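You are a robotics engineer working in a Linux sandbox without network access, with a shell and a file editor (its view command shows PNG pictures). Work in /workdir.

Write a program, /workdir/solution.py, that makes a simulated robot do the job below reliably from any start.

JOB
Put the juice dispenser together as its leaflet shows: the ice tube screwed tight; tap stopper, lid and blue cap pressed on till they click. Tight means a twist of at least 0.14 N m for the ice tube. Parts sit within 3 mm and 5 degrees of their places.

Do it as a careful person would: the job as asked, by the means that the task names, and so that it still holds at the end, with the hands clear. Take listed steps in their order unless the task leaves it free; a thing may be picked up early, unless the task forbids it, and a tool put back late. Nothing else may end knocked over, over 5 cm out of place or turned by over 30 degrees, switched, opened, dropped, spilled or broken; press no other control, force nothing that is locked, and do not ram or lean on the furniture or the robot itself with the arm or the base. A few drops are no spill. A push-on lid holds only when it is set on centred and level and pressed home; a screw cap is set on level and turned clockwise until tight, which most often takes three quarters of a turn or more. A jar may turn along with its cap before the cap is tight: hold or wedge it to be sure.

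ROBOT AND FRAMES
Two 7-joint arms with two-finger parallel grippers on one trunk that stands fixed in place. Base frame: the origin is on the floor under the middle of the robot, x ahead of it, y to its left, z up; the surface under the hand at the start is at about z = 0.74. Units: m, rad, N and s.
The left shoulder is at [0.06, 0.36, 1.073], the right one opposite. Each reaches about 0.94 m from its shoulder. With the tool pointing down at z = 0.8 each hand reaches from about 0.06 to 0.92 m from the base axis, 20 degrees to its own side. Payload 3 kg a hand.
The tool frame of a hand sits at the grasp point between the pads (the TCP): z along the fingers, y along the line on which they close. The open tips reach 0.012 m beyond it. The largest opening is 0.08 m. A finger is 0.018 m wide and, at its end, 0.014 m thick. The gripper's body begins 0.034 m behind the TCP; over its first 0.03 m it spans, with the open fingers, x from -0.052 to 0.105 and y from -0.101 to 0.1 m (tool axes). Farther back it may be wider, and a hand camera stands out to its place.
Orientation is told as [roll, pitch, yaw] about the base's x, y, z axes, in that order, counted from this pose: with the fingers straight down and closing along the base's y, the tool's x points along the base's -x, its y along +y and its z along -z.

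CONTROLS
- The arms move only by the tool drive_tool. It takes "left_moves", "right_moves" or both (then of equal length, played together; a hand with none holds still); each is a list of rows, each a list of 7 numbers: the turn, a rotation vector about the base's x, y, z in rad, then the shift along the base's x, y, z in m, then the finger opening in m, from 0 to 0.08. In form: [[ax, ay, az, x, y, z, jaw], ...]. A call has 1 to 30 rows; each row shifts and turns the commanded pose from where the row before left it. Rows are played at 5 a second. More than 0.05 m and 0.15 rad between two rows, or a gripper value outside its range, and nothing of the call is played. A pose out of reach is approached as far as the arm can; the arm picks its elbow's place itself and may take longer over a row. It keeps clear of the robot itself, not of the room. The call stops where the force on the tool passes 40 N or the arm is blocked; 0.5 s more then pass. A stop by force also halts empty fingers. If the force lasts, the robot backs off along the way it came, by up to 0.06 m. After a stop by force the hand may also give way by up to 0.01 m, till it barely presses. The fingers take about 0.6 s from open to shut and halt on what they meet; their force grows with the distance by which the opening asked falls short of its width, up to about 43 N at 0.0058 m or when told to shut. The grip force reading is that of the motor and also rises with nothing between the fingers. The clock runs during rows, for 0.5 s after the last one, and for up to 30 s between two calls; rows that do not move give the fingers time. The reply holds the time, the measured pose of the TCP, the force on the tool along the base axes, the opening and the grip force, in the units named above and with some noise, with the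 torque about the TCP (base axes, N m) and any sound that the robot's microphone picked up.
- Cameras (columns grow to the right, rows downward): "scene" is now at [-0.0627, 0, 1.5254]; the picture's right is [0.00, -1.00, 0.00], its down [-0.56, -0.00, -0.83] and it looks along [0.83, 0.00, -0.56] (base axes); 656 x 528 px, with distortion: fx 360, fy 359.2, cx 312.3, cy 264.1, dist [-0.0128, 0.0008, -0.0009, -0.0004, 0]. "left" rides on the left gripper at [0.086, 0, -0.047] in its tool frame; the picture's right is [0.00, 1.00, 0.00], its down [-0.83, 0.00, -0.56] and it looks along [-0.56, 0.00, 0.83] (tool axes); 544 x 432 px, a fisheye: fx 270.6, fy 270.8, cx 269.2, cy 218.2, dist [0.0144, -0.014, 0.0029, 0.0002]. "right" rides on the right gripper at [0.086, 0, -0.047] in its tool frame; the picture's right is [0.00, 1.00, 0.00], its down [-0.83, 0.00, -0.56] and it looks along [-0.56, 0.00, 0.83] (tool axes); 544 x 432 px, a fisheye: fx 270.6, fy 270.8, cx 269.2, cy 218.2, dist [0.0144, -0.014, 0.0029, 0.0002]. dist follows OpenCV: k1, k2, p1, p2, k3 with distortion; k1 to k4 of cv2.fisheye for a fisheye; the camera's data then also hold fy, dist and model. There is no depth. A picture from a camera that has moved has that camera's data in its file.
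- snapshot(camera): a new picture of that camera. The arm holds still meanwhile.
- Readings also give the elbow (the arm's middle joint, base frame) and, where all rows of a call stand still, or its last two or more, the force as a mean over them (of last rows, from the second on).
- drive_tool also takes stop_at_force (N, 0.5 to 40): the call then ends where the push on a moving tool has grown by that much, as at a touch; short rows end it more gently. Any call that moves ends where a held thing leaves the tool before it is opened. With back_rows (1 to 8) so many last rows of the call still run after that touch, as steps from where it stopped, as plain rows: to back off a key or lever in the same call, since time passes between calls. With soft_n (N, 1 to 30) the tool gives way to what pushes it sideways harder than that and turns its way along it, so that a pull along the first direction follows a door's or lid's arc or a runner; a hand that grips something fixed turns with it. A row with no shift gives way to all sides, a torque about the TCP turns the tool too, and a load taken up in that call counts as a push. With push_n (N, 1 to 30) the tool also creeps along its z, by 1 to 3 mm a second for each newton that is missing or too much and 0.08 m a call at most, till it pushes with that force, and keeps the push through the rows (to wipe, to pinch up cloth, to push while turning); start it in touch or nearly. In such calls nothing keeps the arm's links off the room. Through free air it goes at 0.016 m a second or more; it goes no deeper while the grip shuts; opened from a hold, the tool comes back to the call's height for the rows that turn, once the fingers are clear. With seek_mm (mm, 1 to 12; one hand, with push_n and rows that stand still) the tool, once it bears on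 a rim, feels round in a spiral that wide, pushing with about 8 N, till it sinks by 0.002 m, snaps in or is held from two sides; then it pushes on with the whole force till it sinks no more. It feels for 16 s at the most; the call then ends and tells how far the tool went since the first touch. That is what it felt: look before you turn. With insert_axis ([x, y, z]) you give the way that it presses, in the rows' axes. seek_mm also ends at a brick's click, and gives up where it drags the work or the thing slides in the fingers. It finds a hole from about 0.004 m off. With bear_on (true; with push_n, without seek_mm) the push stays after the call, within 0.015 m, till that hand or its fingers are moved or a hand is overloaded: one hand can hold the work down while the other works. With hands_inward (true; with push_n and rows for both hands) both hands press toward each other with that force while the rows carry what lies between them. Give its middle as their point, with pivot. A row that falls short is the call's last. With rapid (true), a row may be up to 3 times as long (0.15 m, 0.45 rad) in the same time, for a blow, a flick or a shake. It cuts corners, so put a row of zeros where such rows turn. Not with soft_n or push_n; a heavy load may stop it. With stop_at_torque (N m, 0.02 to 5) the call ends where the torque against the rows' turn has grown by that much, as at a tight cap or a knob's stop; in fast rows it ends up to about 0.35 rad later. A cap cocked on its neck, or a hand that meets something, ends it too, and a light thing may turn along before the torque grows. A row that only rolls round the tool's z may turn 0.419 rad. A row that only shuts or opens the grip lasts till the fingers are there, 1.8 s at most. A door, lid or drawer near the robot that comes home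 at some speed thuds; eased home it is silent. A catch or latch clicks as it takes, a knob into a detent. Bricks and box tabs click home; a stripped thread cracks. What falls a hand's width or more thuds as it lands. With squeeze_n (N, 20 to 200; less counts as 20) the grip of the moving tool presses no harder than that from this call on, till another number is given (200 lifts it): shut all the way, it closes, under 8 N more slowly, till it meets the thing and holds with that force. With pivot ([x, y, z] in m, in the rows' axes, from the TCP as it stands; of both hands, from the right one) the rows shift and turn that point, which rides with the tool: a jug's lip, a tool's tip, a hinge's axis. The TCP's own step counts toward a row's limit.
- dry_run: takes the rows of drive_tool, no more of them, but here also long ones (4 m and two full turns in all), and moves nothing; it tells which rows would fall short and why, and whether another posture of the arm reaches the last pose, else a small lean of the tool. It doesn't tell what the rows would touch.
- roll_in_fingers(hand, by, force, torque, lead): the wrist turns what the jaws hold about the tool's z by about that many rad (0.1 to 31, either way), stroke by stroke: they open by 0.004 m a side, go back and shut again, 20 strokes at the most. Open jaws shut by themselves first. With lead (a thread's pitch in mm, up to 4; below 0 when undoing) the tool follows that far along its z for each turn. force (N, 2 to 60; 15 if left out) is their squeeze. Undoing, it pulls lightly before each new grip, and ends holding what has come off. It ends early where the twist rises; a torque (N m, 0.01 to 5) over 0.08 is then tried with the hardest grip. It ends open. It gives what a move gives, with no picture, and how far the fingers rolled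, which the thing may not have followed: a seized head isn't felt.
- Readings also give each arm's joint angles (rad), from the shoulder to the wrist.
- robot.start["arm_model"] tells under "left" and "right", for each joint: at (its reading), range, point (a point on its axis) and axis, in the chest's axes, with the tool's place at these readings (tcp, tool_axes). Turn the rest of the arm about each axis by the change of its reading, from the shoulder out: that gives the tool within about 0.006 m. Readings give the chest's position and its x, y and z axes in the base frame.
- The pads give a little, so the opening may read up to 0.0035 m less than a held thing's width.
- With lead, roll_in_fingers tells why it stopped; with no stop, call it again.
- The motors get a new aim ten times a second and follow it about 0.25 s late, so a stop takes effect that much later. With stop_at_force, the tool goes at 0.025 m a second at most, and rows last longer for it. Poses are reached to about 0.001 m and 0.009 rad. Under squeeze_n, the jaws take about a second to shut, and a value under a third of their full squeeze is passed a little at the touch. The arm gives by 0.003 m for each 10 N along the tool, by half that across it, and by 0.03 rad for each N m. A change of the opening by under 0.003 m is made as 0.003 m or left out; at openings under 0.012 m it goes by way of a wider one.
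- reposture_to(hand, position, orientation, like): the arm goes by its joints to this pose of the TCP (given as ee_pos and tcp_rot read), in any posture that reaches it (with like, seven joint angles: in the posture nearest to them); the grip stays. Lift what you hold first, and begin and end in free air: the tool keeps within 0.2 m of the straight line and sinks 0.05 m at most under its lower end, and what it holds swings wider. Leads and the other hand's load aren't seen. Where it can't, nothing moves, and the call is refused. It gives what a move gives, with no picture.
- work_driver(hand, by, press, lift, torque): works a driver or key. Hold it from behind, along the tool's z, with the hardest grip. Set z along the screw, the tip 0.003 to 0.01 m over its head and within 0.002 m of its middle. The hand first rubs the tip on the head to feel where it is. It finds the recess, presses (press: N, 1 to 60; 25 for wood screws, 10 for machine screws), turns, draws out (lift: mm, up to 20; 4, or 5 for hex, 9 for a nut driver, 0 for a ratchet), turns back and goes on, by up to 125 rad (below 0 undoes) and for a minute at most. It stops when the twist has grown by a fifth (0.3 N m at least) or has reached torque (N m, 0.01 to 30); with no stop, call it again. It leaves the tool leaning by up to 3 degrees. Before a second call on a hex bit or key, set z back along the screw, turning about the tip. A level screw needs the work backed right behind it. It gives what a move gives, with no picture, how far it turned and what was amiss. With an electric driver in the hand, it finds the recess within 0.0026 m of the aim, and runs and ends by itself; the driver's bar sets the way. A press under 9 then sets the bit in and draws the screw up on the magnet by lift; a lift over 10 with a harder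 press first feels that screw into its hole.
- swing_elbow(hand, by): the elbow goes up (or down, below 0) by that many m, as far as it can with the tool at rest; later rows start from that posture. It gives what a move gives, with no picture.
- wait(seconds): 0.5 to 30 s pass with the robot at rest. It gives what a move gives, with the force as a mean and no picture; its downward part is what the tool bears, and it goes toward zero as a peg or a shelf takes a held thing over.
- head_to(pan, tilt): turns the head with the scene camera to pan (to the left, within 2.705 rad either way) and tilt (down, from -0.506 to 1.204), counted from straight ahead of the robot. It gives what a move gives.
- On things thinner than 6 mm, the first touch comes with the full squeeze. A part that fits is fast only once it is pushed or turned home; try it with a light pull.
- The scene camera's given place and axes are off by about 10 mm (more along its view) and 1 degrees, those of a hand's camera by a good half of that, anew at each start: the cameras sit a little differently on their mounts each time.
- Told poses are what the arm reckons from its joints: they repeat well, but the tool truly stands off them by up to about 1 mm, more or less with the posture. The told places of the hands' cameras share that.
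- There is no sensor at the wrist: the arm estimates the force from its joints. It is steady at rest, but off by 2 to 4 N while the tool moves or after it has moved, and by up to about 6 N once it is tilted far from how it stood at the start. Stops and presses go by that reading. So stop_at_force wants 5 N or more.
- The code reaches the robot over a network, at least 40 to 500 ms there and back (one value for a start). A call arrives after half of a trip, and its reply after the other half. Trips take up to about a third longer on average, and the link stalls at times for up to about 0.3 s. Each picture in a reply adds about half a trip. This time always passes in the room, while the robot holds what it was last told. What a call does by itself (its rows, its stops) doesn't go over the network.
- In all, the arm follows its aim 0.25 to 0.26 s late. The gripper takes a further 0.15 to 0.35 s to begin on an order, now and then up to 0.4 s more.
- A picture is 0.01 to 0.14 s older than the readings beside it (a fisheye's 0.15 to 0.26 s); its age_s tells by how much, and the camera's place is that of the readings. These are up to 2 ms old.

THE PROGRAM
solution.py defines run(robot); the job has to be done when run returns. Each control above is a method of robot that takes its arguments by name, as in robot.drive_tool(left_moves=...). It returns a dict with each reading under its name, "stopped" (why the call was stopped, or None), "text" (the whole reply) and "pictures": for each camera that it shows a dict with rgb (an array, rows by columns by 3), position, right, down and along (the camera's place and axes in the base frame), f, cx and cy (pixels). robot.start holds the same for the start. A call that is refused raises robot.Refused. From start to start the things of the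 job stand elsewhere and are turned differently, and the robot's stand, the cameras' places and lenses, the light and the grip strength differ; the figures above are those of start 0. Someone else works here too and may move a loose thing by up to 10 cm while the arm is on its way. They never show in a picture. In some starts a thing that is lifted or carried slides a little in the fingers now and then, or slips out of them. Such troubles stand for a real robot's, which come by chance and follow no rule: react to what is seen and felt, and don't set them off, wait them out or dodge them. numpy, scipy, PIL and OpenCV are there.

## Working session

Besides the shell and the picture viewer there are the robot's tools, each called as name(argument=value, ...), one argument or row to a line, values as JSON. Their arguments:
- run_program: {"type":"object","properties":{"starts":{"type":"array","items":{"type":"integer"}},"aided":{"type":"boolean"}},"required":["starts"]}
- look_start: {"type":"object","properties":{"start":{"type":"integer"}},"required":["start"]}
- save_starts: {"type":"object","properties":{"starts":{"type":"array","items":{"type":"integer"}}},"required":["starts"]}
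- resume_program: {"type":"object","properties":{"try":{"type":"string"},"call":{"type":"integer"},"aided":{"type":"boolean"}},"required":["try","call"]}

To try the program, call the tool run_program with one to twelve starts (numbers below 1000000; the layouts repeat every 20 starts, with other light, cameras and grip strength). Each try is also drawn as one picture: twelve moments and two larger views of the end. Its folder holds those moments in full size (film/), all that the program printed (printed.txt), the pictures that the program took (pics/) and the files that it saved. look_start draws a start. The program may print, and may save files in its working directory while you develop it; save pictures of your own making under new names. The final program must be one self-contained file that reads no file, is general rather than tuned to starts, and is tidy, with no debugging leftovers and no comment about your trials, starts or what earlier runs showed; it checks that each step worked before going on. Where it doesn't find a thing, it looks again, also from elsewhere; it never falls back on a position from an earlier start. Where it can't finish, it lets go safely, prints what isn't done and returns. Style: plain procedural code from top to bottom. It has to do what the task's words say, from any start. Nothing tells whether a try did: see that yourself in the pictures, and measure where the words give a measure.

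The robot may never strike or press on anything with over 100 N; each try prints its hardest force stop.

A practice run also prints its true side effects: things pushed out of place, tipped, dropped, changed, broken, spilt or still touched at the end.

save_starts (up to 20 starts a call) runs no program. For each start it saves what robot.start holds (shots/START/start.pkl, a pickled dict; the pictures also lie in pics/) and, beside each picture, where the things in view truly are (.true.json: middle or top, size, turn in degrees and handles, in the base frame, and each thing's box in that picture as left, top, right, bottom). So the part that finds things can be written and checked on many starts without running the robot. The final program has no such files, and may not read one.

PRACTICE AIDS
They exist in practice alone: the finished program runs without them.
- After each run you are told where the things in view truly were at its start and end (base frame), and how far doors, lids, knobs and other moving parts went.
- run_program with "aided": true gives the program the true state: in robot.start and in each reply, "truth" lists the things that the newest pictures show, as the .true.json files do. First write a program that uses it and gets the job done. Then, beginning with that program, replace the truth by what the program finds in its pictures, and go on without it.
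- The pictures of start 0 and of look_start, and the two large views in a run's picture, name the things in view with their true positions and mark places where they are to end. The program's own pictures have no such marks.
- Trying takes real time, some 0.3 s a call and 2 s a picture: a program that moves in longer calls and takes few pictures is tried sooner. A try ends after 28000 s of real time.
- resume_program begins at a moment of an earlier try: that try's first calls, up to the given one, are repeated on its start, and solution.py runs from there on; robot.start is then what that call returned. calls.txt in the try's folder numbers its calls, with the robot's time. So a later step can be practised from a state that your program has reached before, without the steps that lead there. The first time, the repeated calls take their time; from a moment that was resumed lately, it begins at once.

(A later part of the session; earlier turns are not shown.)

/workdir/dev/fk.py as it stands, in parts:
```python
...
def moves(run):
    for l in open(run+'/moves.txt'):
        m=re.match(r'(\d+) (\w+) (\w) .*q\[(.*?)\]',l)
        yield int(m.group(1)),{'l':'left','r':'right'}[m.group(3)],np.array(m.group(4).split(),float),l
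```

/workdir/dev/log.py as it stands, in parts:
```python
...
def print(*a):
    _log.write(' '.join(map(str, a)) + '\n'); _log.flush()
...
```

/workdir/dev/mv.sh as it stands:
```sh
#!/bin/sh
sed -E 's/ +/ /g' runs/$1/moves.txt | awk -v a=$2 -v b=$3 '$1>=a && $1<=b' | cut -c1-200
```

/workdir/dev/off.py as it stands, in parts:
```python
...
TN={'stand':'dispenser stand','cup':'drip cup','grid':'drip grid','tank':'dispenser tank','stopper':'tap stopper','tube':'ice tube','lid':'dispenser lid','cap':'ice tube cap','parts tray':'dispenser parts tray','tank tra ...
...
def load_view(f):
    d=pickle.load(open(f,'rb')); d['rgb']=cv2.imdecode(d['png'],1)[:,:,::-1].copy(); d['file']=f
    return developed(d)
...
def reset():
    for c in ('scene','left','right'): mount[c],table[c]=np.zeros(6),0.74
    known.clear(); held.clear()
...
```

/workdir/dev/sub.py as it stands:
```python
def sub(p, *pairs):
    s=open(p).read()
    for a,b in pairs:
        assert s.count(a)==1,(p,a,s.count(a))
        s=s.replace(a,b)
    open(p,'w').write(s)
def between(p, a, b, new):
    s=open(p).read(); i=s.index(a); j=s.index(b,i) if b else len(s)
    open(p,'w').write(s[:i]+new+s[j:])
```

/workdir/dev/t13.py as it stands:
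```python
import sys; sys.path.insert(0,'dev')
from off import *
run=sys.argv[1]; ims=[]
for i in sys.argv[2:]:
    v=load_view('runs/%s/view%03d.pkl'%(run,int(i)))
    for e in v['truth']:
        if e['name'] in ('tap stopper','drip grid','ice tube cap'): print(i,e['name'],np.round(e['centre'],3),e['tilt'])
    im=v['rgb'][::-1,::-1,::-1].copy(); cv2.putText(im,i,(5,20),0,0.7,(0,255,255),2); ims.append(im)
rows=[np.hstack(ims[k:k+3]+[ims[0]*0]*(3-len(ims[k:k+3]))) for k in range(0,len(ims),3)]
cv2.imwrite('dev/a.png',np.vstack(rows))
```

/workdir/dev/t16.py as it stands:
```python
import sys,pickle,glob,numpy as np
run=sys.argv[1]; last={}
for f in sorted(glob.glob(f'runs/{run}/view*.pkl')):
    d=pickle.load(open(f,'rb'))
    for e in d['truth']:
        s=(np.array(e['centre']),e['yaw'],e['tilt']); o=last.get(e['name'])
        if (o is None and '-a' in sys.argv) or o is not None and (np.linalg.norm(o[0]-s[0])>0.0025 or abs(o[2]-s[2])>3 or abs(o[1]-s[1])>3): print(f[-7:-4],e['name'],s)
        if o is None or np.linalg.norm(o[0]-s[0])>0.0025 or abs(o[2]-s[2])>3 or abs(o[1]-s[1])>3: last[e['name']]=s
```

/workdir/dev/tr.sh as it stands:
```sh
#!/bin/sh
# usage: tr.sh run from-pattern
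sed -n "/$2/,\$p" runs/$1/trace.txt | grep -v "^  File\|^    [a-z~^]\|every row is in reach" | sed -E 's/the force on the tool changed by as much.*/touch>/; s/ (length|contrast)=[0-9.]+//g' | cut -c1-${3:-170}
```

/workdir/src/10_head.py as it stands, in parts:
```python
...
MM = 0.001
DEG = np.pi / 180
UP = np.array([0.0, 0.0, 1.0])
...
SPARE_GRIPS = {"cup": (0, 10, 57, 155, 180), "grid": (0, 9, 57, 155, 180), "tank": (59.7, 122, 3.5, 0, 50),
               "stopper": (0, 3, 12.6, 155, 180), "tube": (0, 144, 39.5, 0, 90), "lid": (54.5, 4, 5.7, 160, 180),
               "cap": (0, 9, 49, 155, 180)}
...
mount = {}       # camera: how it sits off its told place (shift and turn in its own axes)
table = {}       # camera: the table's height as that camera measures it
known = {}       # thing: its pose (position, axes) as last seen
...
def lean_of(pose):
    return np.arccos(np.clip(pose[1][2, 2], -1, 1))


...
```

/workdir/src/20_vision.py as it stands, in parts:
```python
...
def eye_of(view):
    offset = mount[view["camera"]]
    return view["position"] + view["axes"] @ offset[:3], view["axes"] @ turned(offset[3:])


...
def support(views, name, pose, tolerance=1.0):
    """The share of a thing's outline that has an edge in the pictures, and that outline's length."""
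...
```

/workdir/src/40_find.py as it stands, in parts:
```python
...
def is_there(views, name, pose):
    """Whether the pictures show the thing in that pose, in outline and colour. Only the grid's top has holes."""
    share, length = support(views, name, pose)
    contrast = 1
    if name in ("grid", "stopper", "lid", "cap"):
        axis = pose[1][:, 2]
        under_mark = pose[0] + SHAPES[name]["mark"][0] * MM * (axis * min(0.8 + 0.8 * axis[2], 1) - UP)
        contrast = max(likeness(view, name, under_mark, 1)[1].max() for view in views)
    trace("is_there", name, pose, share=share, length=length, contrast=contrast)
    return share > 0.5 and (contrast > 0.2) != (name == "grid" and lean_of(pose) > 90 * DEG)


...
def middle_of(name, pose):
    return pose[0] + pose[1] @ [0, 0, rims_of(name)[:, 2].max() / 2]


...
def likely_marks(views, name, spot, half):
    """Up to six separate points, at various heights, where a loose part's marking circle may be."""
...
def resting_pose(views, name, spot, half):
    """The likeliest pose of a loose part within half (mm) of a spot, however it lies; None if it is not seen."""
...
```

View /workdir/runs/031_start208/film.png

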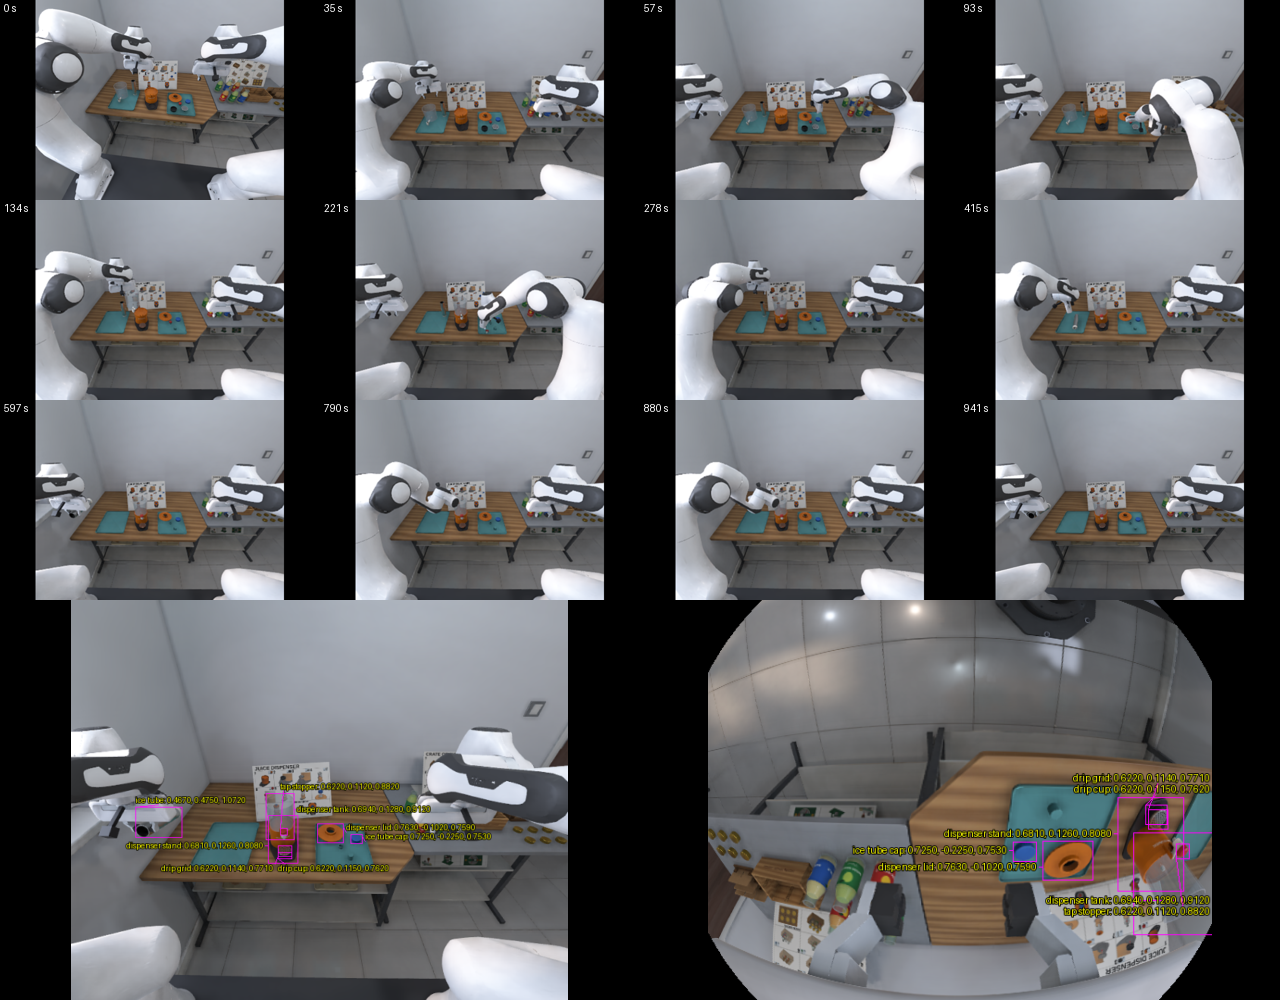

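```bash
cd /workdir && sh dev/mv.sh 031_start208 206 285 | grep " l " | cut -c1-175; python3 dev/t16.py 031_start208 | tail -8
```

```text
207 drive l t=353.7 (749.9 381.0 794.3) rot(0.0 25.2 9.9) open 55.9 grip 0 F(0.1 1.8 3.1) M[-0.22 0.01 0.2 ] q[ 0.06 1.15 -0.2 0.93 0.23 1.52 0.04] {}
208 drive l t=355.7 (736.0 377.9 762.2) rot(-0.1 24.8 10.4) open 55.9 grip 0 F(0.3 1.4 3.0) M[-0.13 0.06 0.05] q[ 0.08 1.12 -0.2 1.06 0.24 1.4 0.04] {'stop_at_force': 8}
209 drive l t=357.3 (736.0 378.3 762.2) rot(0.0 24.6 10.4) open 39.6 grip 34 F(1.4 1.1 2.5) M[-0.11 0. 0.02] q[ 0.08 1.12 -0.2 1.07 0.24 1.4 0.04] {'squeeze_n': 200}
210 drive l t=358.4 (735.9 378.1 798.3) rot(0.1 25.0 10.5) open 29.7 grip 0 F(-1.0 1.5 2.9) M[-0.11 -0.02 0.07] q[ 0.08 1.06 -0.2 1.09 0.23 1.45 0.04] {}
212 drive l t=361.3 (735.9 378.2 798.5) rot(0.1 25.0 10.5) open 32.0 grip 0 F(-0.7 1.1 2.1) M[-0.08 -0.07 0.1 ] q[ 0.08 1.06 -0.2 1.09 0.23 1.45 0.04] {}
213 drive l t=362.1 (735.8 378.6 822.6) rot(0.1 25.0 10.5) open 32.0 grip 0 F(0.7 1.8 3.9) M[-0.27 -0.07 0.14] q[ 0.08 1.01 -0.2 1.1 0.22 1.48 0.04] {}
214 drive l t=363.0 (760.6 382.0 828.3) rot(0.1 25.1 10.4) open 32.0 grip 0 F(-2.0 1.1 1.7) M[-0.2 -0.25 -0.05] q[ 0.04 1.16 -0.19 0.82 0.22 1.61 0.07] {}
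215 drive l t=363.9 (761.5 383.2 879.3) rot(0.1 24.9 10.5) open 32.0 grip 0 F(-1.1 1.6 2.0) M[-0.12 -0.11 -0.03] q[ 0.04 1.1 -0.19 0.8 0.21 1.69 0.07] {}
216 drive l t=365.4 (741.1 382.5 1049.8) rot(0.1 24.9 10.5) open 32.0 grip 0 F(-1.5 2.2 1.5) M[-0.17 -0.24 0.06] q[ 0.02 0.94 -0.19 0.64 0.19 2. 0.1 ] {}
217 drive l t=367.1 (578.9 350.9 1049.9) rot(-0.2 14.9 10.0) open 32.0 grip 0 F(-0.8 0.7 2.8) M[-0.1 -0.09 0.03] q[ 0.21 0.09 -0.21 1.98 0.07 1.34 0.14] {}
220 drive l t=371.0 (570.9 392.9 1050.3) rot(0.3 4.9 -60.1) open 32.0 grip 0 F(-0.8 0.3 0.9) M[-0.12 -0.12 0.14] q[ 0.18 -0.07 -0.22 2.19 -0.11 1.05 -1.03] {}
223 drive l t=393.8 (669.5 371.2 920.5) rot(0.0 15.0 10.0) open 32.0 grip 0 F(-1.8 -1.2 2.4) M[ 0.01 -0.18 0.02] q[ 0.22 0.51 -0.29 1.73 0.19 1.19 0.03] {}
226 drive l t=397.7 (659.6 403.2 917.4) rot(-0.1 4.9 -60.1) open 32.0 grip 0 F(-1.7 0.0 0.4) M[-0.01 -0.1 -0.04] q[ 0.09 0.37 -0.15 1.98 -0.03 0.83 -1.08] {}
230 drive l t=417.7 (764.5 389.7 826.5) rot(0.1 24.9 11.3) open 56.0 grip 0 F(-1.0 1.8 3.0) M[-0.27 -0.13 0.08] q[ 0.03 1.2 -0.22 0.75 0.24 1.64 0.07] {}
234 drive l t=421.3 (764.6 390.0 850.6) rot(0.1 25.0 11.4) open 56.0 grip 0 F(-0.1 1.5 3.4) M[-0.16 -0.04 -0.05] q[ 0.03 1.16 -0.22 0.76 0.24 1.67 0.07] {}
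235 drive l t=422.3 (772.8 391.7 853.7) rot(0.1 24.7 11.3) open 56.0 grip 0 F(-0.1 0.7 1.6) M[-0.12 0.09 -0.03] q[-0.01 1.33 -0.19 0.43 0.23 1.82 0.1 ] {}
236 drive l t=423.0 (772.4 391.6 853.5) rot(0.1 24.8 11.3) open 56.0 grip 0 F(0.1 0.8 1.5) M[-0.12 0.09 0.03] q[-0.01 1.33 -0.19 0.44 0.23 1.81 0.1 ] {}
237 drive l t=426.4 (399.4 474.9 1099.2) rot(-0.3 -0.2 0.1) open 56.0 grip 0 F(1.7 -2.4 1.3) M[0.31 0.31 0.03] q[-0.08 -0.64 -0.22 2.58 -0.13 1.18 -0.21] {}
238 repos l t=427.5 (400.2 475.1 1100.0) rot(0.1 0.0 0.1) open 56.0 grip 0 F(0.2 0.2 2.3) M[-0.17 0.12 0.1 ] q[-0.3 -0.62 -0.03 2.58 -0.02 1.18 -0.31] {'position': [0.4, 0.475
239 drive l t=429.2 (581.7 352.3 1049.3) rot(0.1 15.2 9.9) open 56.0 grip 0 F(-0.5 -0.2 1.2) M[-0.01 0.06 0.04] q[-0.18 0.1 0.19 1.96 0.03 1.34 0.17] {}
242 drive l t=433.2 (572.9 395.1 1050.3) rot(-0.1 5.0 -60.2) open 56.0 grip 0 F(-0.9 -0.9 1.9) M[-0.04 -0.02 -0.15] q[-0.2 -0.06 0.16 2.18 -0.08 1.06 -1.06] {}
245 drive l t=452.9 (746.2 440.1 920.8) rot(0.2 14.9 9.8) open 56.0 grip 0 F(-0.5 0.2 0.4) M[-0.08 -0.04 -0.06] q[-0.16 0.77 0.07 1.27 -0.04 1.36 0.07] {}
248 drive l t=456.9 (738.2 472.8 917.4) rot(-0.2 5.3 -60.0) open 56.0 grip 0 F(-1.3 0.4 2.3) M[-0.08 0.01 0.01] q[-0.33 0.62 0.22 1.58 -0.25 1. -1.05] {}
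252 drive l t=478.4 (804.3 479.6 835.0) rot(-15.0 0.0 -125.5) open 56.0 grip 0 F(-1.6 1.4 2.6) M[-0.33 -0.04 0.14] q[-0.26 1.17 0.3 0.82 -0.46 1.4 -2.17] {}
255 drive l t=480.4 (797.7 482.0 800.8) rot(-14.7 0.3 -125.5) open 56.0 grip 0 F(-2.6 0.8 2.4) M[-0.25 -0.19 0.07] q[-0.27 1.17 0.3 0.91 -0.47 1.31 -2.14] {}
256 drive l t=482.6 (791.1 489.2 766.3) rot(-15.0 0.0 -125.5) open 56.0 grip 0 F(-2.1 -0.2 2.7) M[-0.12 -0.21 0.01] q[-0.28 1.22 0.28 0.91 -0.47 1.26 -2.14] {'stop_at_force': 
257 drive l t=484.2 (791.2 489.4 766.3) rot(-14.9 0.0 -125.8) open 38.9 grip 33 F(-2.0 0.3 2.4) M[-0.17 -0.22 0.05] q[-0.28 1.21 0.28 0.92 -0.47 1.26 -2.15] {'squeeze_n': 200}
258 drive l t=485.2 (790.3 489.2 799.9) rot(-15.0 0.1 -125.8) open 38.9 grip 33 F(-2.0 0.5 0.2) M[-0.04 -0.09 0.09] q[-0.29 1.14 0.29 0.97 -0.47 1.28 -2.15] {}
260 drive l t=487.8 (781.5 487.5 1025.3) rot(-15.0 0.1 -125.9) open 38.9 grip 33 F(-0.4 3.1 0.7) M[-0.31 -0.07 0.13] q[-0.28 0.87 0.32 0.86 -0.4 1.64 -2.23] {}
261 drive l t=491.5 (779.6 313.3 1025.5) rot(39.5 89.4 -110.1) open 38.9 grip 33 F(-3.6 1.0 2.3) M[-0.19 0.42 0. ] q[ 0.12 0.43 0.1 1.96 -2.26 1.06 -0.58] {}
262 drive l t=492.5 (780.1 313.2 1009.4) rot(40.6 88.4 -109.0) open 38.9 grip 33 F(-3.1 -0.9 4.0) M[-0.41 0.39 0.02] q[ 0.12 0.46 0.1 1.96 -2.26 1.07 -0.55] {}
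264 drive l t=494.8 (780.2 313.7 1033.7) rot(39.0 88.5 -110.6) open 38.9 grip 34 F(-4.9 -2.3 -0.3) M[-0.14 0.16 0.3 ] q[ 0.11 0.42 0.1 1.96 -2.24 1.04 -0.59] {}
265 drive l t=495.9 (728.8 283.2 1040.2) rot(41.4 88.6 -108.2) open 38.9 grip 32 F(-2.7 -1.6 1.6) M[-0.24 0.22 0.16] q[ 0.16 0.3 0.13 2.13 -2.18 1.12 -0.58] {}
266 drive l t=496.9 (728.8 282.5 1089.9) rot(52.7 88.7 -96.5) open 38.9 grip 33 F(-4.8 -0.3 1.8) M[-0.08 0.28 0. ] q[ 0.16 0.21 0.13 2.12 -2.14 1.06 -0.66] {}
267 drive l t=503.5 (419.0 462.5 1098.7) rot(0.0 5.7 -9.4) open 38.9 grip 33 F(2.1 -2.2 1.1) M[ 0.24 0.38 -0.13] q[-0.14 -0.51 -0.11 2.48 -0.09 1.26 -0.36] {}
268 drive l t=504.5 (399.0 474.7 1099.0) rot(-0.1 0.1 -0.3) open 38.9 grip 33 F(-0.6 -1.5 -0.4) M[0.26 0.11 0.09] q[-0.19 -0.62 -0.12 2.58 -0.08 1.18 -0.26] {}
269 repos l t=505.4 (400.3 475.3 1100.2) rot(-0.1 -0.1 0.1) open 38.9 grip 33 F(-1.1 -1.3 0.7) M[ 0.12 -0.05 0.01] q[-0.31 -0.62 -0.01 2.58 -0. 1.18 -0.32] {'position': [0.4, 
271 drive l t=512.4 (745.1 328.1 1034.4) rot(3.5 81.7 -132.6) open 38.9 grip 33 F(-3.0 -1.1 1.7) M[-0.35 0.2 0. ] q[ 0.08 0.36 0.18 2. -1.92 1.12 -0.75] {}
272 drive l t=513.6 (779.7 313.3 1027.4) rot(13.0 89.8 -136.8) open 38.9 grip 34 F(-5.8 -1.3 2.3) M[-0.26 0.42 0.1 ] q[ 0.09 0.43 0.14 1.97 -2.27 1.07 -0.59] {}
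273 drive l t=514.7 (782.6 314.0 994.4) rot(43.8 81.1 -106.8) open 38.9 grip 33 F(-2.8 0.2 4.4) M[-0.13 0.34 0.15] q[ 0.03 0.47 0.18 1.94 -2.26 0.98 -0.5 ] {}
275 drive l t=517.0 (782.8 316.5 1017.8) rot(45.5 82.3 -104.8) open 38.9 grip 33 F(-4.2 -1.7 0.4) M[-0.27 0.1 0.22] q[ 0.03 0.43 0.17 1.95 -2.24 0.97 -0.54] {}
276 drive l t=520.0 (730.0 286.0 1023.9) rot(46.9 81.9 -103.5) open 38.9 grip 33 F(-2.1 -0.5 0.4) M[-0.02 0.29 0.34] q[ 0.08 0.31 0.2 2.12 -2.18 1.04 -0.51] {'stop_at_force': 
277 drive l t=521.0 (730.8 286.5 1073.1) rot(43.1 81.8 -107.2) open 38.9 grip 34 F(-3.8 -0.6 1.7) M[-0.18 0.24 0.06] q[ 0.07 0.22 0.2 2.11 -2.12 0.96 -0.61] {}
278 drive l t=527.8 (409.6 469.0 1100.1) rot(0.3 3.0 -4.6) open 38.9 grip 33 F(-0.5 -0.5 0.3) M[ 0.01 0.13 -0.03] q[-0.22 -0.56 -0.06 2.53 -0.06 1.22 -0.33] {}
279 drive l t=528.5 (399.2 475.2 1100.9) rot(-0.5 0.2 0.0) open 38.9 grip 33 F(-1.0 1.0 -0.1) M[-0.05 0.07 0.05] q[-0.24 -0.62 -0.08 2.58 -0.04 1.18 -0.29] {}
280 repos l t=529.4 (400.0 475.1 1100.5) rot(0.0 -0.1 0.0) open 38.9 grip 33 F(-1.5 -0.1 0.2) M[-0.02 0.06 0.06] q[-0.31 -0.62 -0.02 2.58 -0.01 1.18 -0.32] {'position': [0.4, 
282 drive l t=536.4 (744.4 328.3 1034.2) rot(1.9 81.9 -134.1) open 38.9 grip 33 F(-5.5 1.0 1.2) M[-0.37 0.19 -0.05] q[ 0.09 0.36 0.17 2. -1.92 1.12 -0.76] {}
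283 drive l t=537.5 (779.2 313.3 1027.6) rot(69.2 89.8 -80.6) open 38.9 grip 33 F(-4.5 -1.0 2.5) M[-0.22 0.47 0. ] q[ 0.09 0.43 0.13 1.97 -2.27 1.07 -0.58] {}
284 drive l t=538.7 (783.7 312.1 992.7) rot(43.7 81.2 -106.6) open 38.9 grip 33 F(-2.4 -2.0 4.5) M[-0.26 0.62 0.33] q[ 0.03 0.48 0.18 1.94 -2.25 0.99 -0.5 ] {}
022 dispenser tank (array([0.692, 0.128, 0.912]), -78.0, 0)
024 tap stopper (array([ 0.569, -0.104,  0.756]), -120.0, 63)
029 tap stopper (array([0.588, 0.106, 0.924]), -119.0, 2)
030 tap stopper (array([0.62 , 0.112, 0.908]), -118.0, 1)
031 tap stopper (array([0.621, 0.113, 0.882]), -118.0, 0)
032 ice tube (array([0.676, 0.368, 0.764]), -80.0, 90)
037 ice tube (array([0.678, 0.372, 0.764]), -79.0, 90)
041 ice tube (array([0.755, 0.441, 0.764]), 144.0, 90)
```

```bash
cd /workdir && python3 - <<'E'
import sys; sys.path.insert(0,'dev')
import numpy as np, fk as F
np.set_printoptions(precision=3,suppress=True)
for c,h,q,l in F.moves('runs/031_start208'):
    if c in (262,273): print(c,'\n',F.fk(h,q))
print(F.M['left'])
E
ls runs/031_start208/film; cp runs/031_start208/film/$(ls runs/031_start208/film | sed -n 10p) dev/b.png
```

```text
262 
 [[0.06  0.36  1.073]
 [0.06  0.36  1.073]
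 [0.199 0.343 1.356]
 [0.271 0.326 1.32 ]
 [0.578 0.251 1.087]
 [0.578 0.251 1.087]
 [0.693 0.263 1.01 ]
 [0.779 0.314 1.008]]
273 
 [[0.06  0.36  1.073]
 [0.06  0.36  1.073]
 [0.203 0.356 1.355]
 [0.275 0.339 1.318]
 [0.585 0.26  1.09 ]
 [0.585 0.26  1.09 ]
 [0.696 0.263 1.007]
 [0.783 0.311 0.996]]
{'at': [0.24906, 0.00349, 0.0932, 2.19039, -0.00035, 0.94632, 0.34121], 'range': [[-2.86234, 2.86234], [-1.72788, 1.72788], [-2.86234, 2.86234], [0.10472, 3.03687], [-2.86234, 2.86234], [-0.57596, 3.12414], [-3.64774, 2.07694]], 'point': [[0.06, 0.36, 0.0], [0.06, 0.36, 0.0], [0.061, 0.3597, 0.316], [0.1388, 0.332, 0.3157], [0.4779, 0.2112, 0.1587], [0.4779, 0.2112, 0.1587], [0.5609, 0.1815, 0.0518]], 'axis': [[0.0, 0.0, -1.0], [0.2465, 0.9691, 0.0], [-0.0033, 0.0008, -1.0], [0.3357, 0.942, -0.0003], [-0.765, 0.2728, 0.5834], [0.3359, 0.9419, 0.0], [-0.0015, 0.0005, 1.0]], 'slides': [False, False, False, False, False, False, False], 'tcp': [0.5611, 0.1815, -0.0482], 'tool_axes': [[-1.0, 0.0014, -0.0015], [0.0014, 1.0, -0.0005], [0.0015, -0.0005, -1.0]]}
00_0s.png
01_35s.png
02_57s.png
03_93s.png
04_134s.png
05_221s.png
06_278s.png
07_415s.png
08_597s.png
09_790s.png
10_880s.png
11_941s.png
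```

View /workdir/dev/b.png

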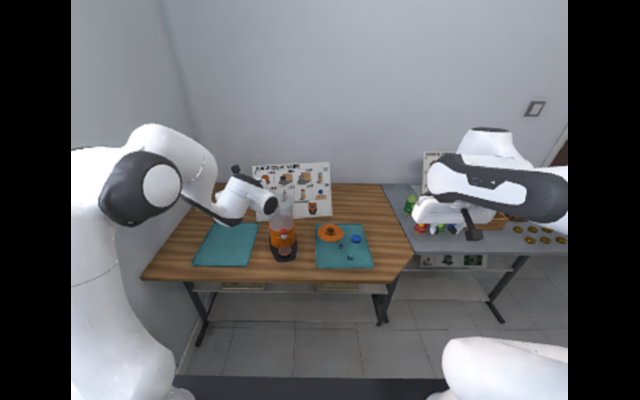

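```bash
cd /workdir && sh dev/tr.sh 031_start215 "= stopper" 190 | grep -v "is_there\|^\[view" | head -60; python3 dev/t16.py 031_start215 | tail -14
```

```text
  ===== stopper 
  grasp  how=(16.8 25.0 15.0) room=8.25 reach=-340.01
  shut  opening=26.80
  LAB stopper toss
Trouble: LAB dropped the stopper
  resting stopper ERR(0.3 0.1 -1.1) tilt 91.7/90 share=0.76 lean=91.66
    <call 180 drive_tool t=361.9: stopped in row 12 (right hand): touch>
Trouble: the stopper lay where no hand could get round it
  resting stopper ERR(0.6 -0.8 -1.1) tilt 90.0/90 share=0.74 lean=90.00
    <call 255 drive_tool t=648.8: stopped in row 11 (right hand): touch>
Trouble: the stopper lay where no hand could get round it
  resting stopper ERR(1.8 -2.7 -9.9) tilt 30.6/180 share=0.62 lean=30.64
  grasp  how=(126.1 25.0 15.0) room=6.55 reach=-272.92
    <call 291 drive_tool t=770.4: stopped in row 7 (right hand): touch>
  shut  opening=26.60
  grip stopper ERR(2.8 3.0 -21.4) tilt 11.8/149 share=0.42 shift=(-2.2 2.1 10.8) turn=(-1.3 -11.4 0.2)
    <call 299 drive_tool t=788.0: stopped in row 16 (left hand): touch>
  grip stopper ERR(-2.9 1.6 -21.9) tilt 1.1/161 share=0.27 shift=(1.5 1.0 -0.2) turn=(-0.3 1.3 -0.1)
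    <call 305 drive_tool t=794.6: stopped in row 6 (right hand): touch>
  lowered  touched=True proud=(1.5 1.1 15.0) heard=[]
Trouble: the stopper did not go into its place
  grip stopper ERR(-3.1 1.1 -21.3) tilt 0.6/160 share=0.33 shift=(0.2 -0.3 -0.3) turn=(-0.3 -0.1 -0.1)
    <call 318 drive_tool t=817.4: stopped in row 16 (left hand): touch>
  grip stopper ERR(10.8 3.6 -17.8) tilt 11.4/160 share=0.45 shift=(-17.2 -2.3 0.6) turn=(1.0 -11.3 0.5)
    <call 325 drive_tool t=824.2: stopped in row 1 (right hand): touch>
  lowered  touched=True proud=(1.2 1.3 24.2) heard=[]
Trouble: the stopper did not go into its place
    <call 327 drive_tool t=827.0: right hand out of reach, approached as far as the arm can: row 2 (row 2: the arm would meet the other arm; short by 0.017 m and 0.0 rad)>
    <call 328 drive_tool t=827.9: right hand out of reach, approached as far as the arm can: row 1 (row 1: the arm would meet the other arm; short by 0.022 m and 0.0 rad)>
Trouble: the right hand fell short of its aim
  grip stopper ERR(0.8 6.6 -19.7) tilt 1.6/170 share=0.52 shift=(-0.7 -0.5 0.2) turn=(-0.2 -1.4 0.2)
  set down stopper ERR(-0.3 7.4 -72.1) tilt 0.2/170 proud=(-0.6 0.7 -3.0)
  grasp  how=(16.8 25.0 15.0) room=8.25 reach=-340.01
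  found stopper ERR(-12.2 -6.8 -11.5) tilt 0.0/175 score=0.98 share=0.36
Trouble: the stopper is not where it was
  resting stopper ERR(-0.2 -0.3 -15.0) tilt 0.0/175 share=0.65 lean=0.00
  grasp  how=(16.9 25.0 15.0) room=8.60 reach=-344.25
  found stopper ERR(-12.3 -3.0 -15.5) tilt 0.0/175 score=1.01 share=0.37
Trouble: the stopper is not where it was
  resting stopper ERR(-0.6 -0.3 -14.8) tilt 3.0/175 share=0.69 lean=2.95
  grasp  how=(16.9 25.0 15.0) room=11.33 reach=-337.29
  shut  opening=26.70
  grip stopper ERR(1.8 -1.6 -16.5) tilt 1.5/178 share=0.51 shift=(-0.3 -1.1 0.9) turn=(-0.2 -1.1 0.2)
    <call 404 drive_tool t=1017.7: stopped in row 16 (left hand): touch>
  grip stopper ERR(1.1 -1.9 -16.0) tilt 0.6/177 share=0.54 shift=(0.7 -0.3 -0.3) turn=(0.3 0.3 -0.1)
    <call 410 drive_tool t=1025.7: stopped in row 13 (right hand): touch>
  lowered  touched=True proud=(0.6 0.9 0.3) heard=[]
    <call 414 drive_tool t=1039.7: stopped in row 8 (right hand): touch>
  pressed  proud=(0.1 1.0 -1.4) force=(-0.9 3.5 2.0) heard=[]
Trouble: the stopper did not click
Trouble: it found no way there; nothing moved
  grip stopper ERR(6.7 12.1 -14.6) tilt 12.7/178 share=0.64 shift=(-17.5 1.3 3.9) turn=(0.4 -12.7 0.4)
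  set down stopper ERR(1.7 -0.1 -72.3) tilt 0.3/178 proud=(0.4 0.2 -4.2)
Not done: stopper, tube, lid, cap.
  END dispenser stand (520.0 210.0 808.0) yaw -71.0 tilt 0 [0.74, 0.877]
  END drip cup (462.0 189.0 762.0) yaw -70.0 tilt 0 [0.752, 0.772]
  END drip grid (463.0 190.0 771.0) yaw -41.0 tilt 0 [0.766, 0.777]
  END dispenser tank (531.0 214.0 912.0) yaw -70.0 tilt 0 [0.845, 0.98]
  END tap stopper (436.0 -97.0 756.0) yaw -70.0 tilt 63 [0.734, 0.778]
  END ice tube (557.0 422.0 828.0) yaw -88.0 tilt 0 [0.744, 0.912]
023 dispenser tank (array([0.531, 0.214, 0.954]), -71.0, 1)
024 dispenser tank (array([0.532, 0.214, 0.912]), -71.0, 0)
026 tap stopper (array([0.446, 0.052, 0.758]), -74.0, 90)
034 tap stopper (array([0.45 , 0.028, 0.758]), 88.0, 90)
054 tap stopper (array([0.431, 0.028, 0.759]), 11.0, 180)
063 tap stopper (array([0.428, 0.179, 0.934]), -92.0, 149)
064 tap stopper (array([0.464, 0.188, 0.93 ]), -96.0, 161)
065 tap stopper (array([0.431, 0.177, 0.944]), -96.0, 160)
066 tap stopper (array([0.465, 0.189, 0.93 ]), -97.0, 160)
067 tap stopper (array([ 0.469, -0.061,  0.827]), -36.0, 170)
068 tap stopper (array([ 0.464, -0.057,  0.768]), -36.0, 175)
079 tap stopper (array([0.429, 0.178, 0.938]), -34.0, 178)
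080 tap stopper (array([0.461, 0.191, 0.925]), -34.0, 177)
081 tap stopper (array([ 0.468, -0.054,  0.826]), 8.0, 178)
```

```bash
cd /workdir && sh dev/tr.sh 031_start216 "= stopper" 190 | grep -v "is_there\|^\[view" | head -64; sh dev/tr.sh 031_start204 "= lid" 190 | grep -v "is_there" | head -24
```

```text
  ===== stopper 
  grasp  how=(-13.1 25.0 15.0) room=8.68 reach=-364.50
  shut  opening=26.60
  LAB stopper toss
Trouble: LAB dropped the stopper
  resting stopper ERR(-5.6 1.2 -1.7) tilt 10.1/40 share=0.71 lean=10.14
  grasp  how=(-75.7 25.0 15.0) room=19.26 reach=-355.71
Trouble: the stopper is not where it was
  resting stopper ERR(0.1 0.6 0.6) tilt 42.9/40 share=0.85 lean=42.89
  grasp  how=(225.5 50.0 15.0) room=7.43 reach=-333.23
  shut  opening=26.60
  grip stopper ERR(-0.6 0.2 -0.1) tilt 1.7/4 share=0.75 shift=(-0.7 0.1 1.1) turn=(0.2 -1.6 0.1)
    <call 196 drive_tool t=398.7: stopped in row 16 (left hand): touch>
  grip stopper ERR(0.7 0.2 -0.5) tilt 1.2/2 share=0.78 shift=(-0.8 -0.1 0.5) turn=(0.1 -1.0 -0.1)
    <call 202 drive_tool t=406.9: stopped in row 13 (right hand): touch>
  lowered  touched=True proud=(0.6 -0.2 0.3) heard=[]
    <call 204 drive_tool t=414.0: heard: snap>
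  pressed  proud=(0.7 0.5 -0.9) force=(2.4 -1.0 24.7) heard=['heard: snap']
  ===== tube 
    <call 210 drive_tool t=423.7: right hand out of reach, approached as far as the arm can: row 5 (row 5: joint 5, 6 at its end (1 is at the shoulder); short by 0.008 m and 0.017 rad)>
    <call 211 drive_tool t=424.8: right hand out of reach, approached as far as the arm can: row 1 (row 1: joint 5, 6 at its end (1 is at the shoulder); short by 0.029 m and 0.07 rad)>
Trouble: the right hand fell short of its aim
    <call 212 drive_tool t=425.7: right hand out of reach, approached as far as the arm can: row 1 (row 1: joint 5, 6 at its end (1 is at the shoulder); short by 0.028 m and 0.0 rad)>
    <call 213 drive_tool t=426.6: right hand out of reach, approached as far as the arm can: row 1 (row 1: joint 5, 6 at its end (1 is at the shoulder); short by 0.041 m and 0.017 rad)>
Trouble: the right hand fell short of its aim
  grasp  how=(-5.1 0.0 144.0) room=23.44 reach=-285.11
  shut  opening=39.90
  LAB tube side
Trouble: LAB dropped the tube
  resting tube ERR(-0.4 0.2 0.6) tilt 90.6/90 share=0.80 lean=90.56
  spare left cost=2.30 at=(512.9 372.8 764.1) z=(-7.1 -1.0 -7.0) floor=4.62 room=14.24
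  shut  opening=39.90
  grip tube ERR(-0.2 0.6 1.1) tilt 0.8/1 share=0.75 shift=(-1.2 -0.6 1.3) turn=(-0.1 -1.0 -0.0)
    <call 263 drive_tool t=538.6: stopped in row 12 (left hand): touch>
  set down tube ERR(1.3 1.2 -49.2) tilt 0.1/1 proud=(-0.2 0.0 0.9)
  grasp  how=(-5.1 0.0 144.0) room=23.44 reach=-285.11
  shut  opening=39.90
  grip tube ERR(0.7 -0.1 0.8) tilt 0.3/0 share=0.70 shift=(0.9 -0.3 -0.6) turn=(-0.2 0.3 -0.3)
  grip tube ERR(0.5 -0.1 0.3) tilt 0.3/0 share=0.74 shift=(-0.2 -0.0 -0.4) turn=(0.0 -0.2 -0.1)
    <call 284 drive_tool t=572.0: stopped in row 7 (left hand): touch>
  lowered  touched=True proud=(-0.9 -0.4 4.1) heard=[]
    <call 285 roll_in_fingers t=626.1: stopped: the twist at the wrist rose to the torque asked for>
  rolled  rolled=12.36 stopped=the twist at the wrist rose to the torque asked for heard=[]
  ===== lid 
  grasp  how=(16.7 0.0 19.5) room=26.62 reach=-214.37
  shut  opening=54.90
  LAB lid flip
  grip lid ERR(0.7 -0.1 -0.3) tilt 0.2/0 share=0.86 shift=(-0.2 1.1 -0.3) turn=(-0.1 -0.0 -0.1)
  shut  opening=5.30
Trouble: LAB dropped the lid
  resting lid ERR(-0.5 0.1 -0.2) tilt 179.6/180 share=0.74 lean=179.59
  spare left cost=0.00 at=(507.2 -91.5 769.6) z=(0.0 0.1 -10.0) floor=12.88 room=8.10
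    <call 345 drive_tool t=763.4: stopped in row 8 (left hand): touch>
Trouble: the hand touched something on its way to the lid
  resting lid ERR(-0.8 0.2 -0.1) tilt 180.0/180 share=0.75 lean=180.00
  spare left cost=0.00 at=(507.7 -96.8 769.9) z=(0.0 0.0 -10.0) floor=13.26 room=11.55
    <call 371 drive_tool t=832.1: stopped in row 8 (left hand): touch>
Trouble: the hand touched something on its way to the lid
  resting lid ERR(-0.4 0.0 0.0) tilt 179.8/180 share=0.74 lean=179.77
  spare left cost=0.02 at=(508.8 -105.8 769.9) z=(0.0 -0.0 -10.0) floor=13.16 room=19.28
    <call 397 drive_tool t=903.7: stopped in row 8 (left hand): touch>
Trouble: the hand touched something on its way to the lid
  resting lid ERR(-0.0 -0.1 -0.2) tilt 179.6/180 share=0.74 lean=179.62
  spare left cost=0.00 at=(508.4 -95.1 769.4) z=(0.1 0.0 -10.0) floor=12.68 room=10.35
  ===== lid 
  grasp  how=(10.1 0.0 19.5) room=26.31 reach=-244.28
[view 47 right t=554 call 287]
  shut  opening=55.10
  LAB lid flip
[view 48 right t=566 call 295]
  grip lid ERR(1.1 0.5 0.6) tilt 0.3/0 share=0.84 shift=(-0.4 0.0 0.3) turn=(-0.1 -0.0 0.1)
  shut  opening=4.70
Trouble: LAB dropped the lid
[view 49 right t=618 call 321]
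[view 50 right t=622 call 324]
[view 51 right t=641 call 327]
[view 52 right t=646 call 330]
  resting lid ERR(1.2 0.7 0.6) tilt 179.7/180 share=0.73 lean=179.66
  spare left cost=0.11 at=(506.9 -168.5 770.3) z=(-0.1 1.7 -9.8) floor=13.25 room=11.45
[view 53 left t=673 call 337]
    <call 339 drive_tool t=676.1: stopped in row 7 (left hand): touch>
Trouble: the hand touched something on its way to the lid
[view 54 right t=690 call 348]
[view 55 right t=694 call 351]
[view 56 right t=711 call 354]
[view 57 right t=715 call 357]
  resting lid ERR(0.6 0.6 1.0) tilt 180.0/180 share=0.70 lean=180.00
  spare left cost=0.15 at=(509.0 -176.6 771.0) z=(-0.4 1.7 -9.8) floor=14.13 room=16.59
```

```bash
cd /workdir && sh dev/mv.sh 031_start216 343 347 | cut -c1-150; grep -n "^\[view\|resting\|LAB" runs/031_start215/trace.txt | sed -n 26,75p | tr '\n' ' ' | cut -c1-1500; echo; python3 dev/t13.py 031_start215 26 28 34 36 54 60 > /dev/null
```

```text
344 drive l t=761.0 (507.9 -91.9 804.7) rot(0.2 0.3 -94.4) open 22.0 grip 0 F(0.7 1.5 -2.3) M[-0.21 -0.04 -0.03] q[ 0.55 0.67 0.26 1.86 -0.27 0.65 -0.
345 drive l t=763.4 (508.1 -91.4 777.0) rot(0.2 0.3 -94.4) open 22.0 grip 0 F(1.1 2.0 0.1) M[-0.3 0.18 0.18] q[ 0.56 0.73 0.24 1.84 -0.29 0.6 -0.67] {
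347 drive l t=766.2 (507.6 -92.0 855.9) rot(0.2 0.3 -94.4) open 22.0 grip 0 F(0.2 0.2 -2.1) M[-0.09 -0.18 -0.09] q[ 0.52 0.57 0.29 1.88 -0.24 0.73 -0.
91:[view 25 right t=222 call 139] 94:  LAB stopper toss 95:Trouble: LAB dropped the stopper 96:[view 26 right t=243 call 154] 97:[view 27 right t=248 call 157] 99:[view 28 right t=271 call 160] 100:[view 29 right t=275 call 163] 101:[view 30 right t=302 call 167] 102:[view 31 right t=307 call 170] 104:[view 32 right t=329 call 173] 105:[view 33 right t=333 call 176] 107:  resting stopper ERR(0.3 0.1 -1.1) tilt 91.7/90 share=0.76 lean=91.66 110:[view 34 right t=377 call 189] 111:[view 35 right t=381 call 192] 113:[view 36 right t=404 call 195] 114:[view 37 right t=409 call 198] 115:[view 38 right t=433 call 202] 116:[view 39 right t=437 call 205] 118:[view 40 right t=458 call 208] 119:[view 41 right t=463 call 211] 120:[view 42 right t=485 call 215] 121:[view 43 right t=489 call 218] 123:[view 44 right t=511 call 222] 124:[view 45 right t=516 call 225] 125:[view 46 right t=537 call 229] 126:[view 47 right t=541 call 232] 128:[view 48 right t=563 call 235] 129:[view 49 right t=568 call 238] 130:[view 50 right t=588 call 242] 131:[view 51 right t=593 call 245] 133:[view 52 right t=616 call 248] 134:[view 53 right t=620 call 251] 136:  resting stopper ERR(0.6 -0.8 -1.1) tilt 90.0/90 share=0.74 lean=90.00 139:[view 54 right t=664 call 264] 140:[view 55 right t=669 call 267] 161:[view 56 right t=692 call 270] 162:[view 57 right t=697 call 273] 193:[view 58 right t=718 call 276] 194:[view 59 right t=722 call 279] 220:[view 60 right t=742 call 282] 221:[view 61 right t=746 call 285] 
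```

View /workdir/dev/a.png

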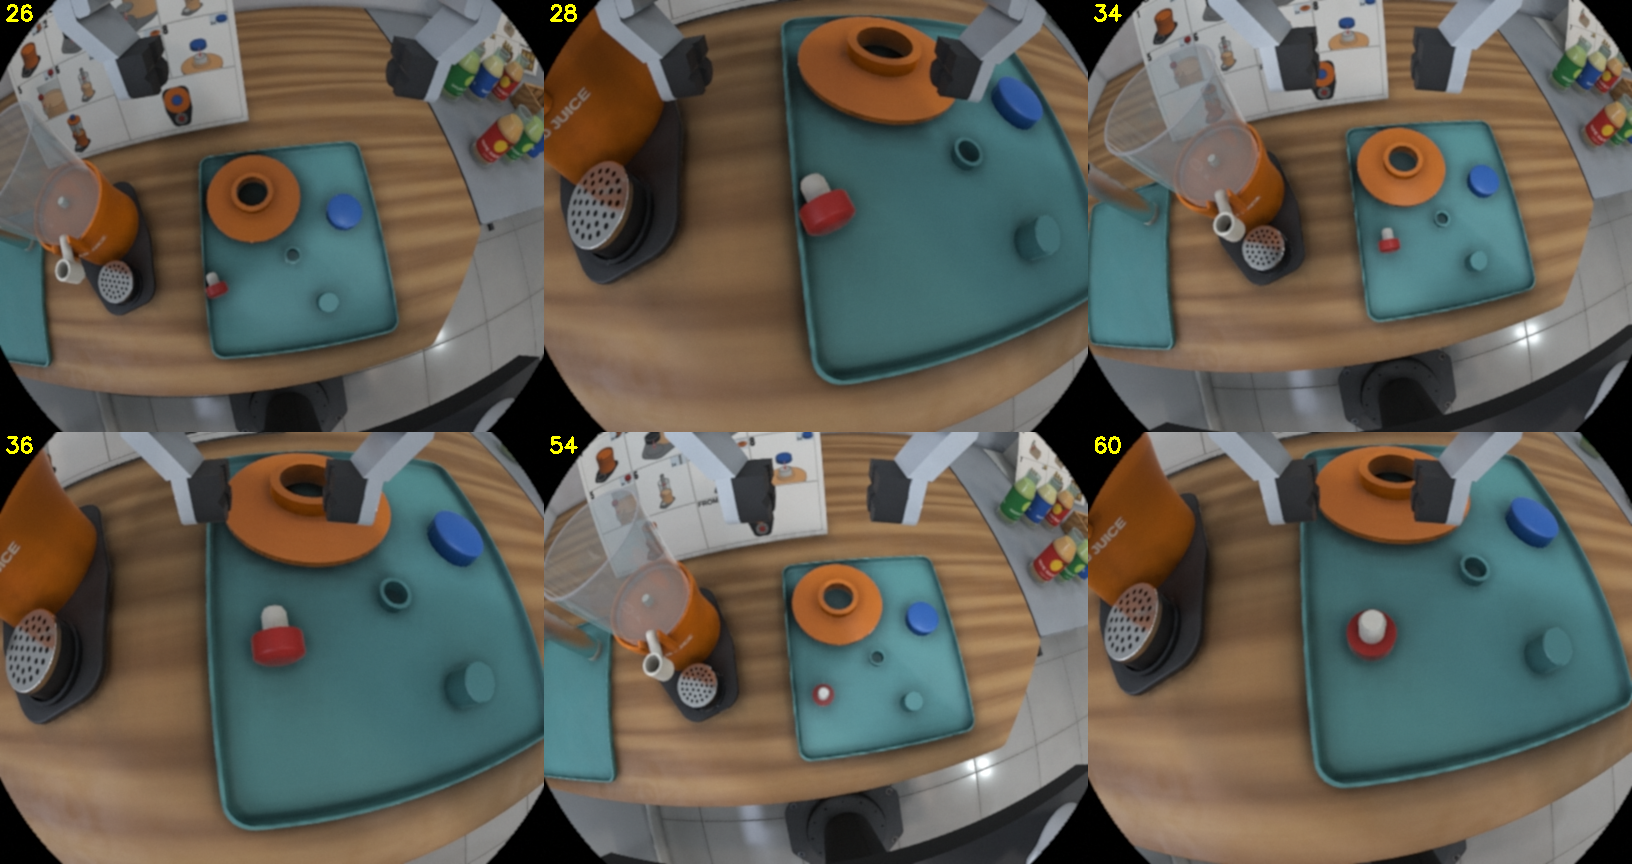

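```bash
cd /workdir && python3 - <<'E'
exec(open('dev/sub.py').read())
sub('src/40_find.py',('(axis * min(0.8 + 0.8 * axis[2], 1) - UP)','(axis * (0.9 + 0.1 * axis[2]) - UP)'))
sub('src/10_head.py',('"lid": (54.5, 4, 5.7, 160, 180)','"lid": (54.5, -4.5, 5.3, 160, 180)'))
E
cat > dev/t19.py <<'E'
import sys; sys.path.insert(0,'dev')
from off import *
import off
from multiprocessing import Pool
CASES=[('031_start215',i,'stopper') for i in range(26,62,2)]+[('031_start215',i,'stopper') for i in (69,71,74,76)]+[('029_start36',i,'stopper') for i in (32,34,36,38,42)]+[('030_start36',i,'stopper') for i in (0,2,4,6,9,15,23)]+[('031_start216',i,'stopper') for i in (28,30,33,35)]+[('031_start208',i,'stopper') for i in (24,26)]
def one(case):
    run,i,name=case
    vs=[load_view(f'runs/{run}/view{k:03d}.pkl') for k in (i,i+1)]
    reset(); mount.update(vs[0]['mount']); table.update(vs[0]['table']); known.update(vs[0]['known'])
    e=[e for v in vs for e in v['truth'] if e['name']==TN[name]]
    if not e: return f'{run} {i} unseen'
    e=e[0]; c=np.array(e['centre']); close=np.linalg.norm(eye_of(vs[0])[0]-c)<0.24
    if '-v' in sys.argv:
        print('marks',[((p-c)/MM).round() for p in likely_marks(vs,name,c+[0.003,0.002,0],20 if close else 220)])
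    t=time.time(); pose=resting_pose(vs,name,c+[0.003,0.002,0],20 if close else 220); t=time.time()-t
    s=f"{run} {i} d={np.linalg.norm(eye_of(vs[0])[0]-c):.2f} tilt {e['tilt']} "
    if pose is None: return s+'NONE'
    err=(middle_of(name,pose)-c)/MM; bad=np.linalg.norm(err)>3.5 or abs(lean_of(pose)/DEG-e['tilt'])>8
    return s+'-> %.0f err %s share %.2f %.0fs %s'%(lean_of(pose)/DEG,err.round(1),support(vs,name,pose)[0],t,'BAD'*int(bad))
if __name__=='__main__':
    sel=[a for a in sys.argv[1:] if a!='-v']
    cases=[c for c in CASES if not sel or f'{c[0]}:{c[1]}' in sel]
    if '-v' in sys.argv:
        off.trace=lambda tag,n,p,**k: print("     ",tag,p[0]*1000,round(lean_of(p)/DEG),{a:round(float(b),2) for a,b in k.items()})
        for c in cases: print(one(c))
    else:
        cv2.setNumThreads(1)
        for s in Pool(8).map(one,cases,1): print(s)
E
nproc; export OMP_NUM_THREADS=1 OPENBLAS_NUM_THREADS=1; time python3 dev/t19.py
```

```text
2
031_start215 26 d=0.35 tilt 90 -> 95 err [ 1.1 -0.4  0.1] share 0.82 79s 
031_start215 28 d=0.14 tilt 90 NONE
031_start215 30 d=0.35 tilt 90 -> 92 err [ 0.5 -0.6  0.5] share 0.84 75s 
031_start215 32 d=0.15 tilt 90 NONE
031_start215 34 d=0.35 tilt 90 -> 95 err [ 1.3 -1.1  0.6] share 0.84 80s 
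031_start215 36 d=0.15 tilt 90 NONE
031_start215 38 d=0.36 tilt 90 -> 95 err [ 1.2 -1.   0.1] share 0.85 76s 
031_start215 40 d=0.15 tilt 90 NONE
031_start215 42 d=0.41 tilt 90 -> 97 err [ 0.9 -0.   1.7] share 0.86 75s 
031_start215 44 d=0.15 tilt 90 NONE
031_start215 46 d=0.35 tilt 90 -> 94 err [ 1.8 -1.3  0.9] share 0.85 81s 
031_start215 48 d=0.15 tilt 90 NONE
031_start215 50 d=0.37 tilt 90 -> 86 err [ 1.5 -1.1  1.6] share 0.76 81s 
031_start215 52 d=0.15 tilt 90 -> 90 err [ 0.7 -0.8 -1.1] share 0.75 69s 
031_start215 54 d=0.35 tilt 180 -> 180 err [-0.4 -0.7  1.5] share 0.79 79s 
031_start215 56 d=0.35 tilt 180 -> 180 err [-0.7 -0.8  3.9] share 0.79 75s BAD
031_start215 58 d=0.40 tilt 180 -> 174 err [-1.5  1.   4.8] share 0.81 78s BAD
031_start215 60 d=0.15 tilt 180 -> 176 err [-1.3 -0.9  0.7] share 0.66 71s 
031_start215 69 d=0.34 tilt 175 -> 180 err [ 0.3 -0.6  1.7] share 0.72 78s 
031_start215 71 d=0.13 tilt 175 -> 179 err [-0.1 -0.5 -0.6] share 0.65 76s 
031_start215 74 d=0.35 tilt 175 -> 180 err [ 0.2 -0.5  1.2] share 0.70 78s 
031_start215 76 d=0.13 tilt 175 -> 180 err [-0.2 -0.1 -0.7] share 0.64 73s 
029_start36 32 d=0.39 tilt 90 -> 86 err [-1.8 -0.   3.5] share 0.77 77s BAD
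029_start36 34 d=0.16 tilt 90 -> 90 err [-1.  -0.1  0.3] share 0.81 74s 
029_start36 36 d=0.37 tilt 90 -> 85 err [-0.5  0.   1.4] share 0.77 78s 
029_start36 38 d=0.16 tilt 90 -> 90 err [-0.8  0.1 -0. ] share 0.81 72s 
029_start36 42 d=0.16 tilt 90 -> 91 err [-0.5 -0.1 -0.1] share 0.81 73s 
030_start36 0 d=0.43 tilt 90 -> 80 err [ 1.5  0.7 -1.3] share 0.70 74s BAD
030_start36 2 d=0.18 tilt 90 -> 91 err [-0.7 -0.4  1.7] share 0.75 73s 
030_start36 4 d=0.37 tilt 90 -> 89 err [ 0.2 -0.4 -0.1] share 0.74 80s 
030_start36 6 d=0.16 tilt 90 -> 91 err [-0.  -0.3  0.8] share 0.79 81s 
030_start36 9 d=0.37 tilt 90 NONE
030_start36 15 d=0.16 tilt 90 -> 91 err [-0.2 -0.5  1. ] share 0.77 70s 
030_start36 23 d=0.26 tilt 90 -> 89 err [ 0.1 -0.4 -0.1] share 0.74 78s 
031_start216 28 d=0.16 tilt 40 -> 39 err [-0.   1.1 -0.5] share 0.82 70s 
031_start216 30 d=0.15 tilt 40 -> 141 err [-9.2 -0.1 10.7] share 0.64 69s BAD
031_start216 33 d=0.18 tilt 40 -> 42 err [0.  0.5 0.5] share 0.85 72s 
031_start216 35 d=0.14 tilt 40 -> 45 err [1.8 2.9 2.1] share 0.74 60s BAD
031_start208 24 d=0.37 tilt 63 -> 169 err [ 3.3 -1.3  5.8] share 0.62 63s BAD
031_start208 26 d=0.17 tilt 63 -> 65 err [-0.3  0.3  0.8] share 0.83 60s 
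real	6m18.555s
user	12m17.350s
sys	0m12.202s
```

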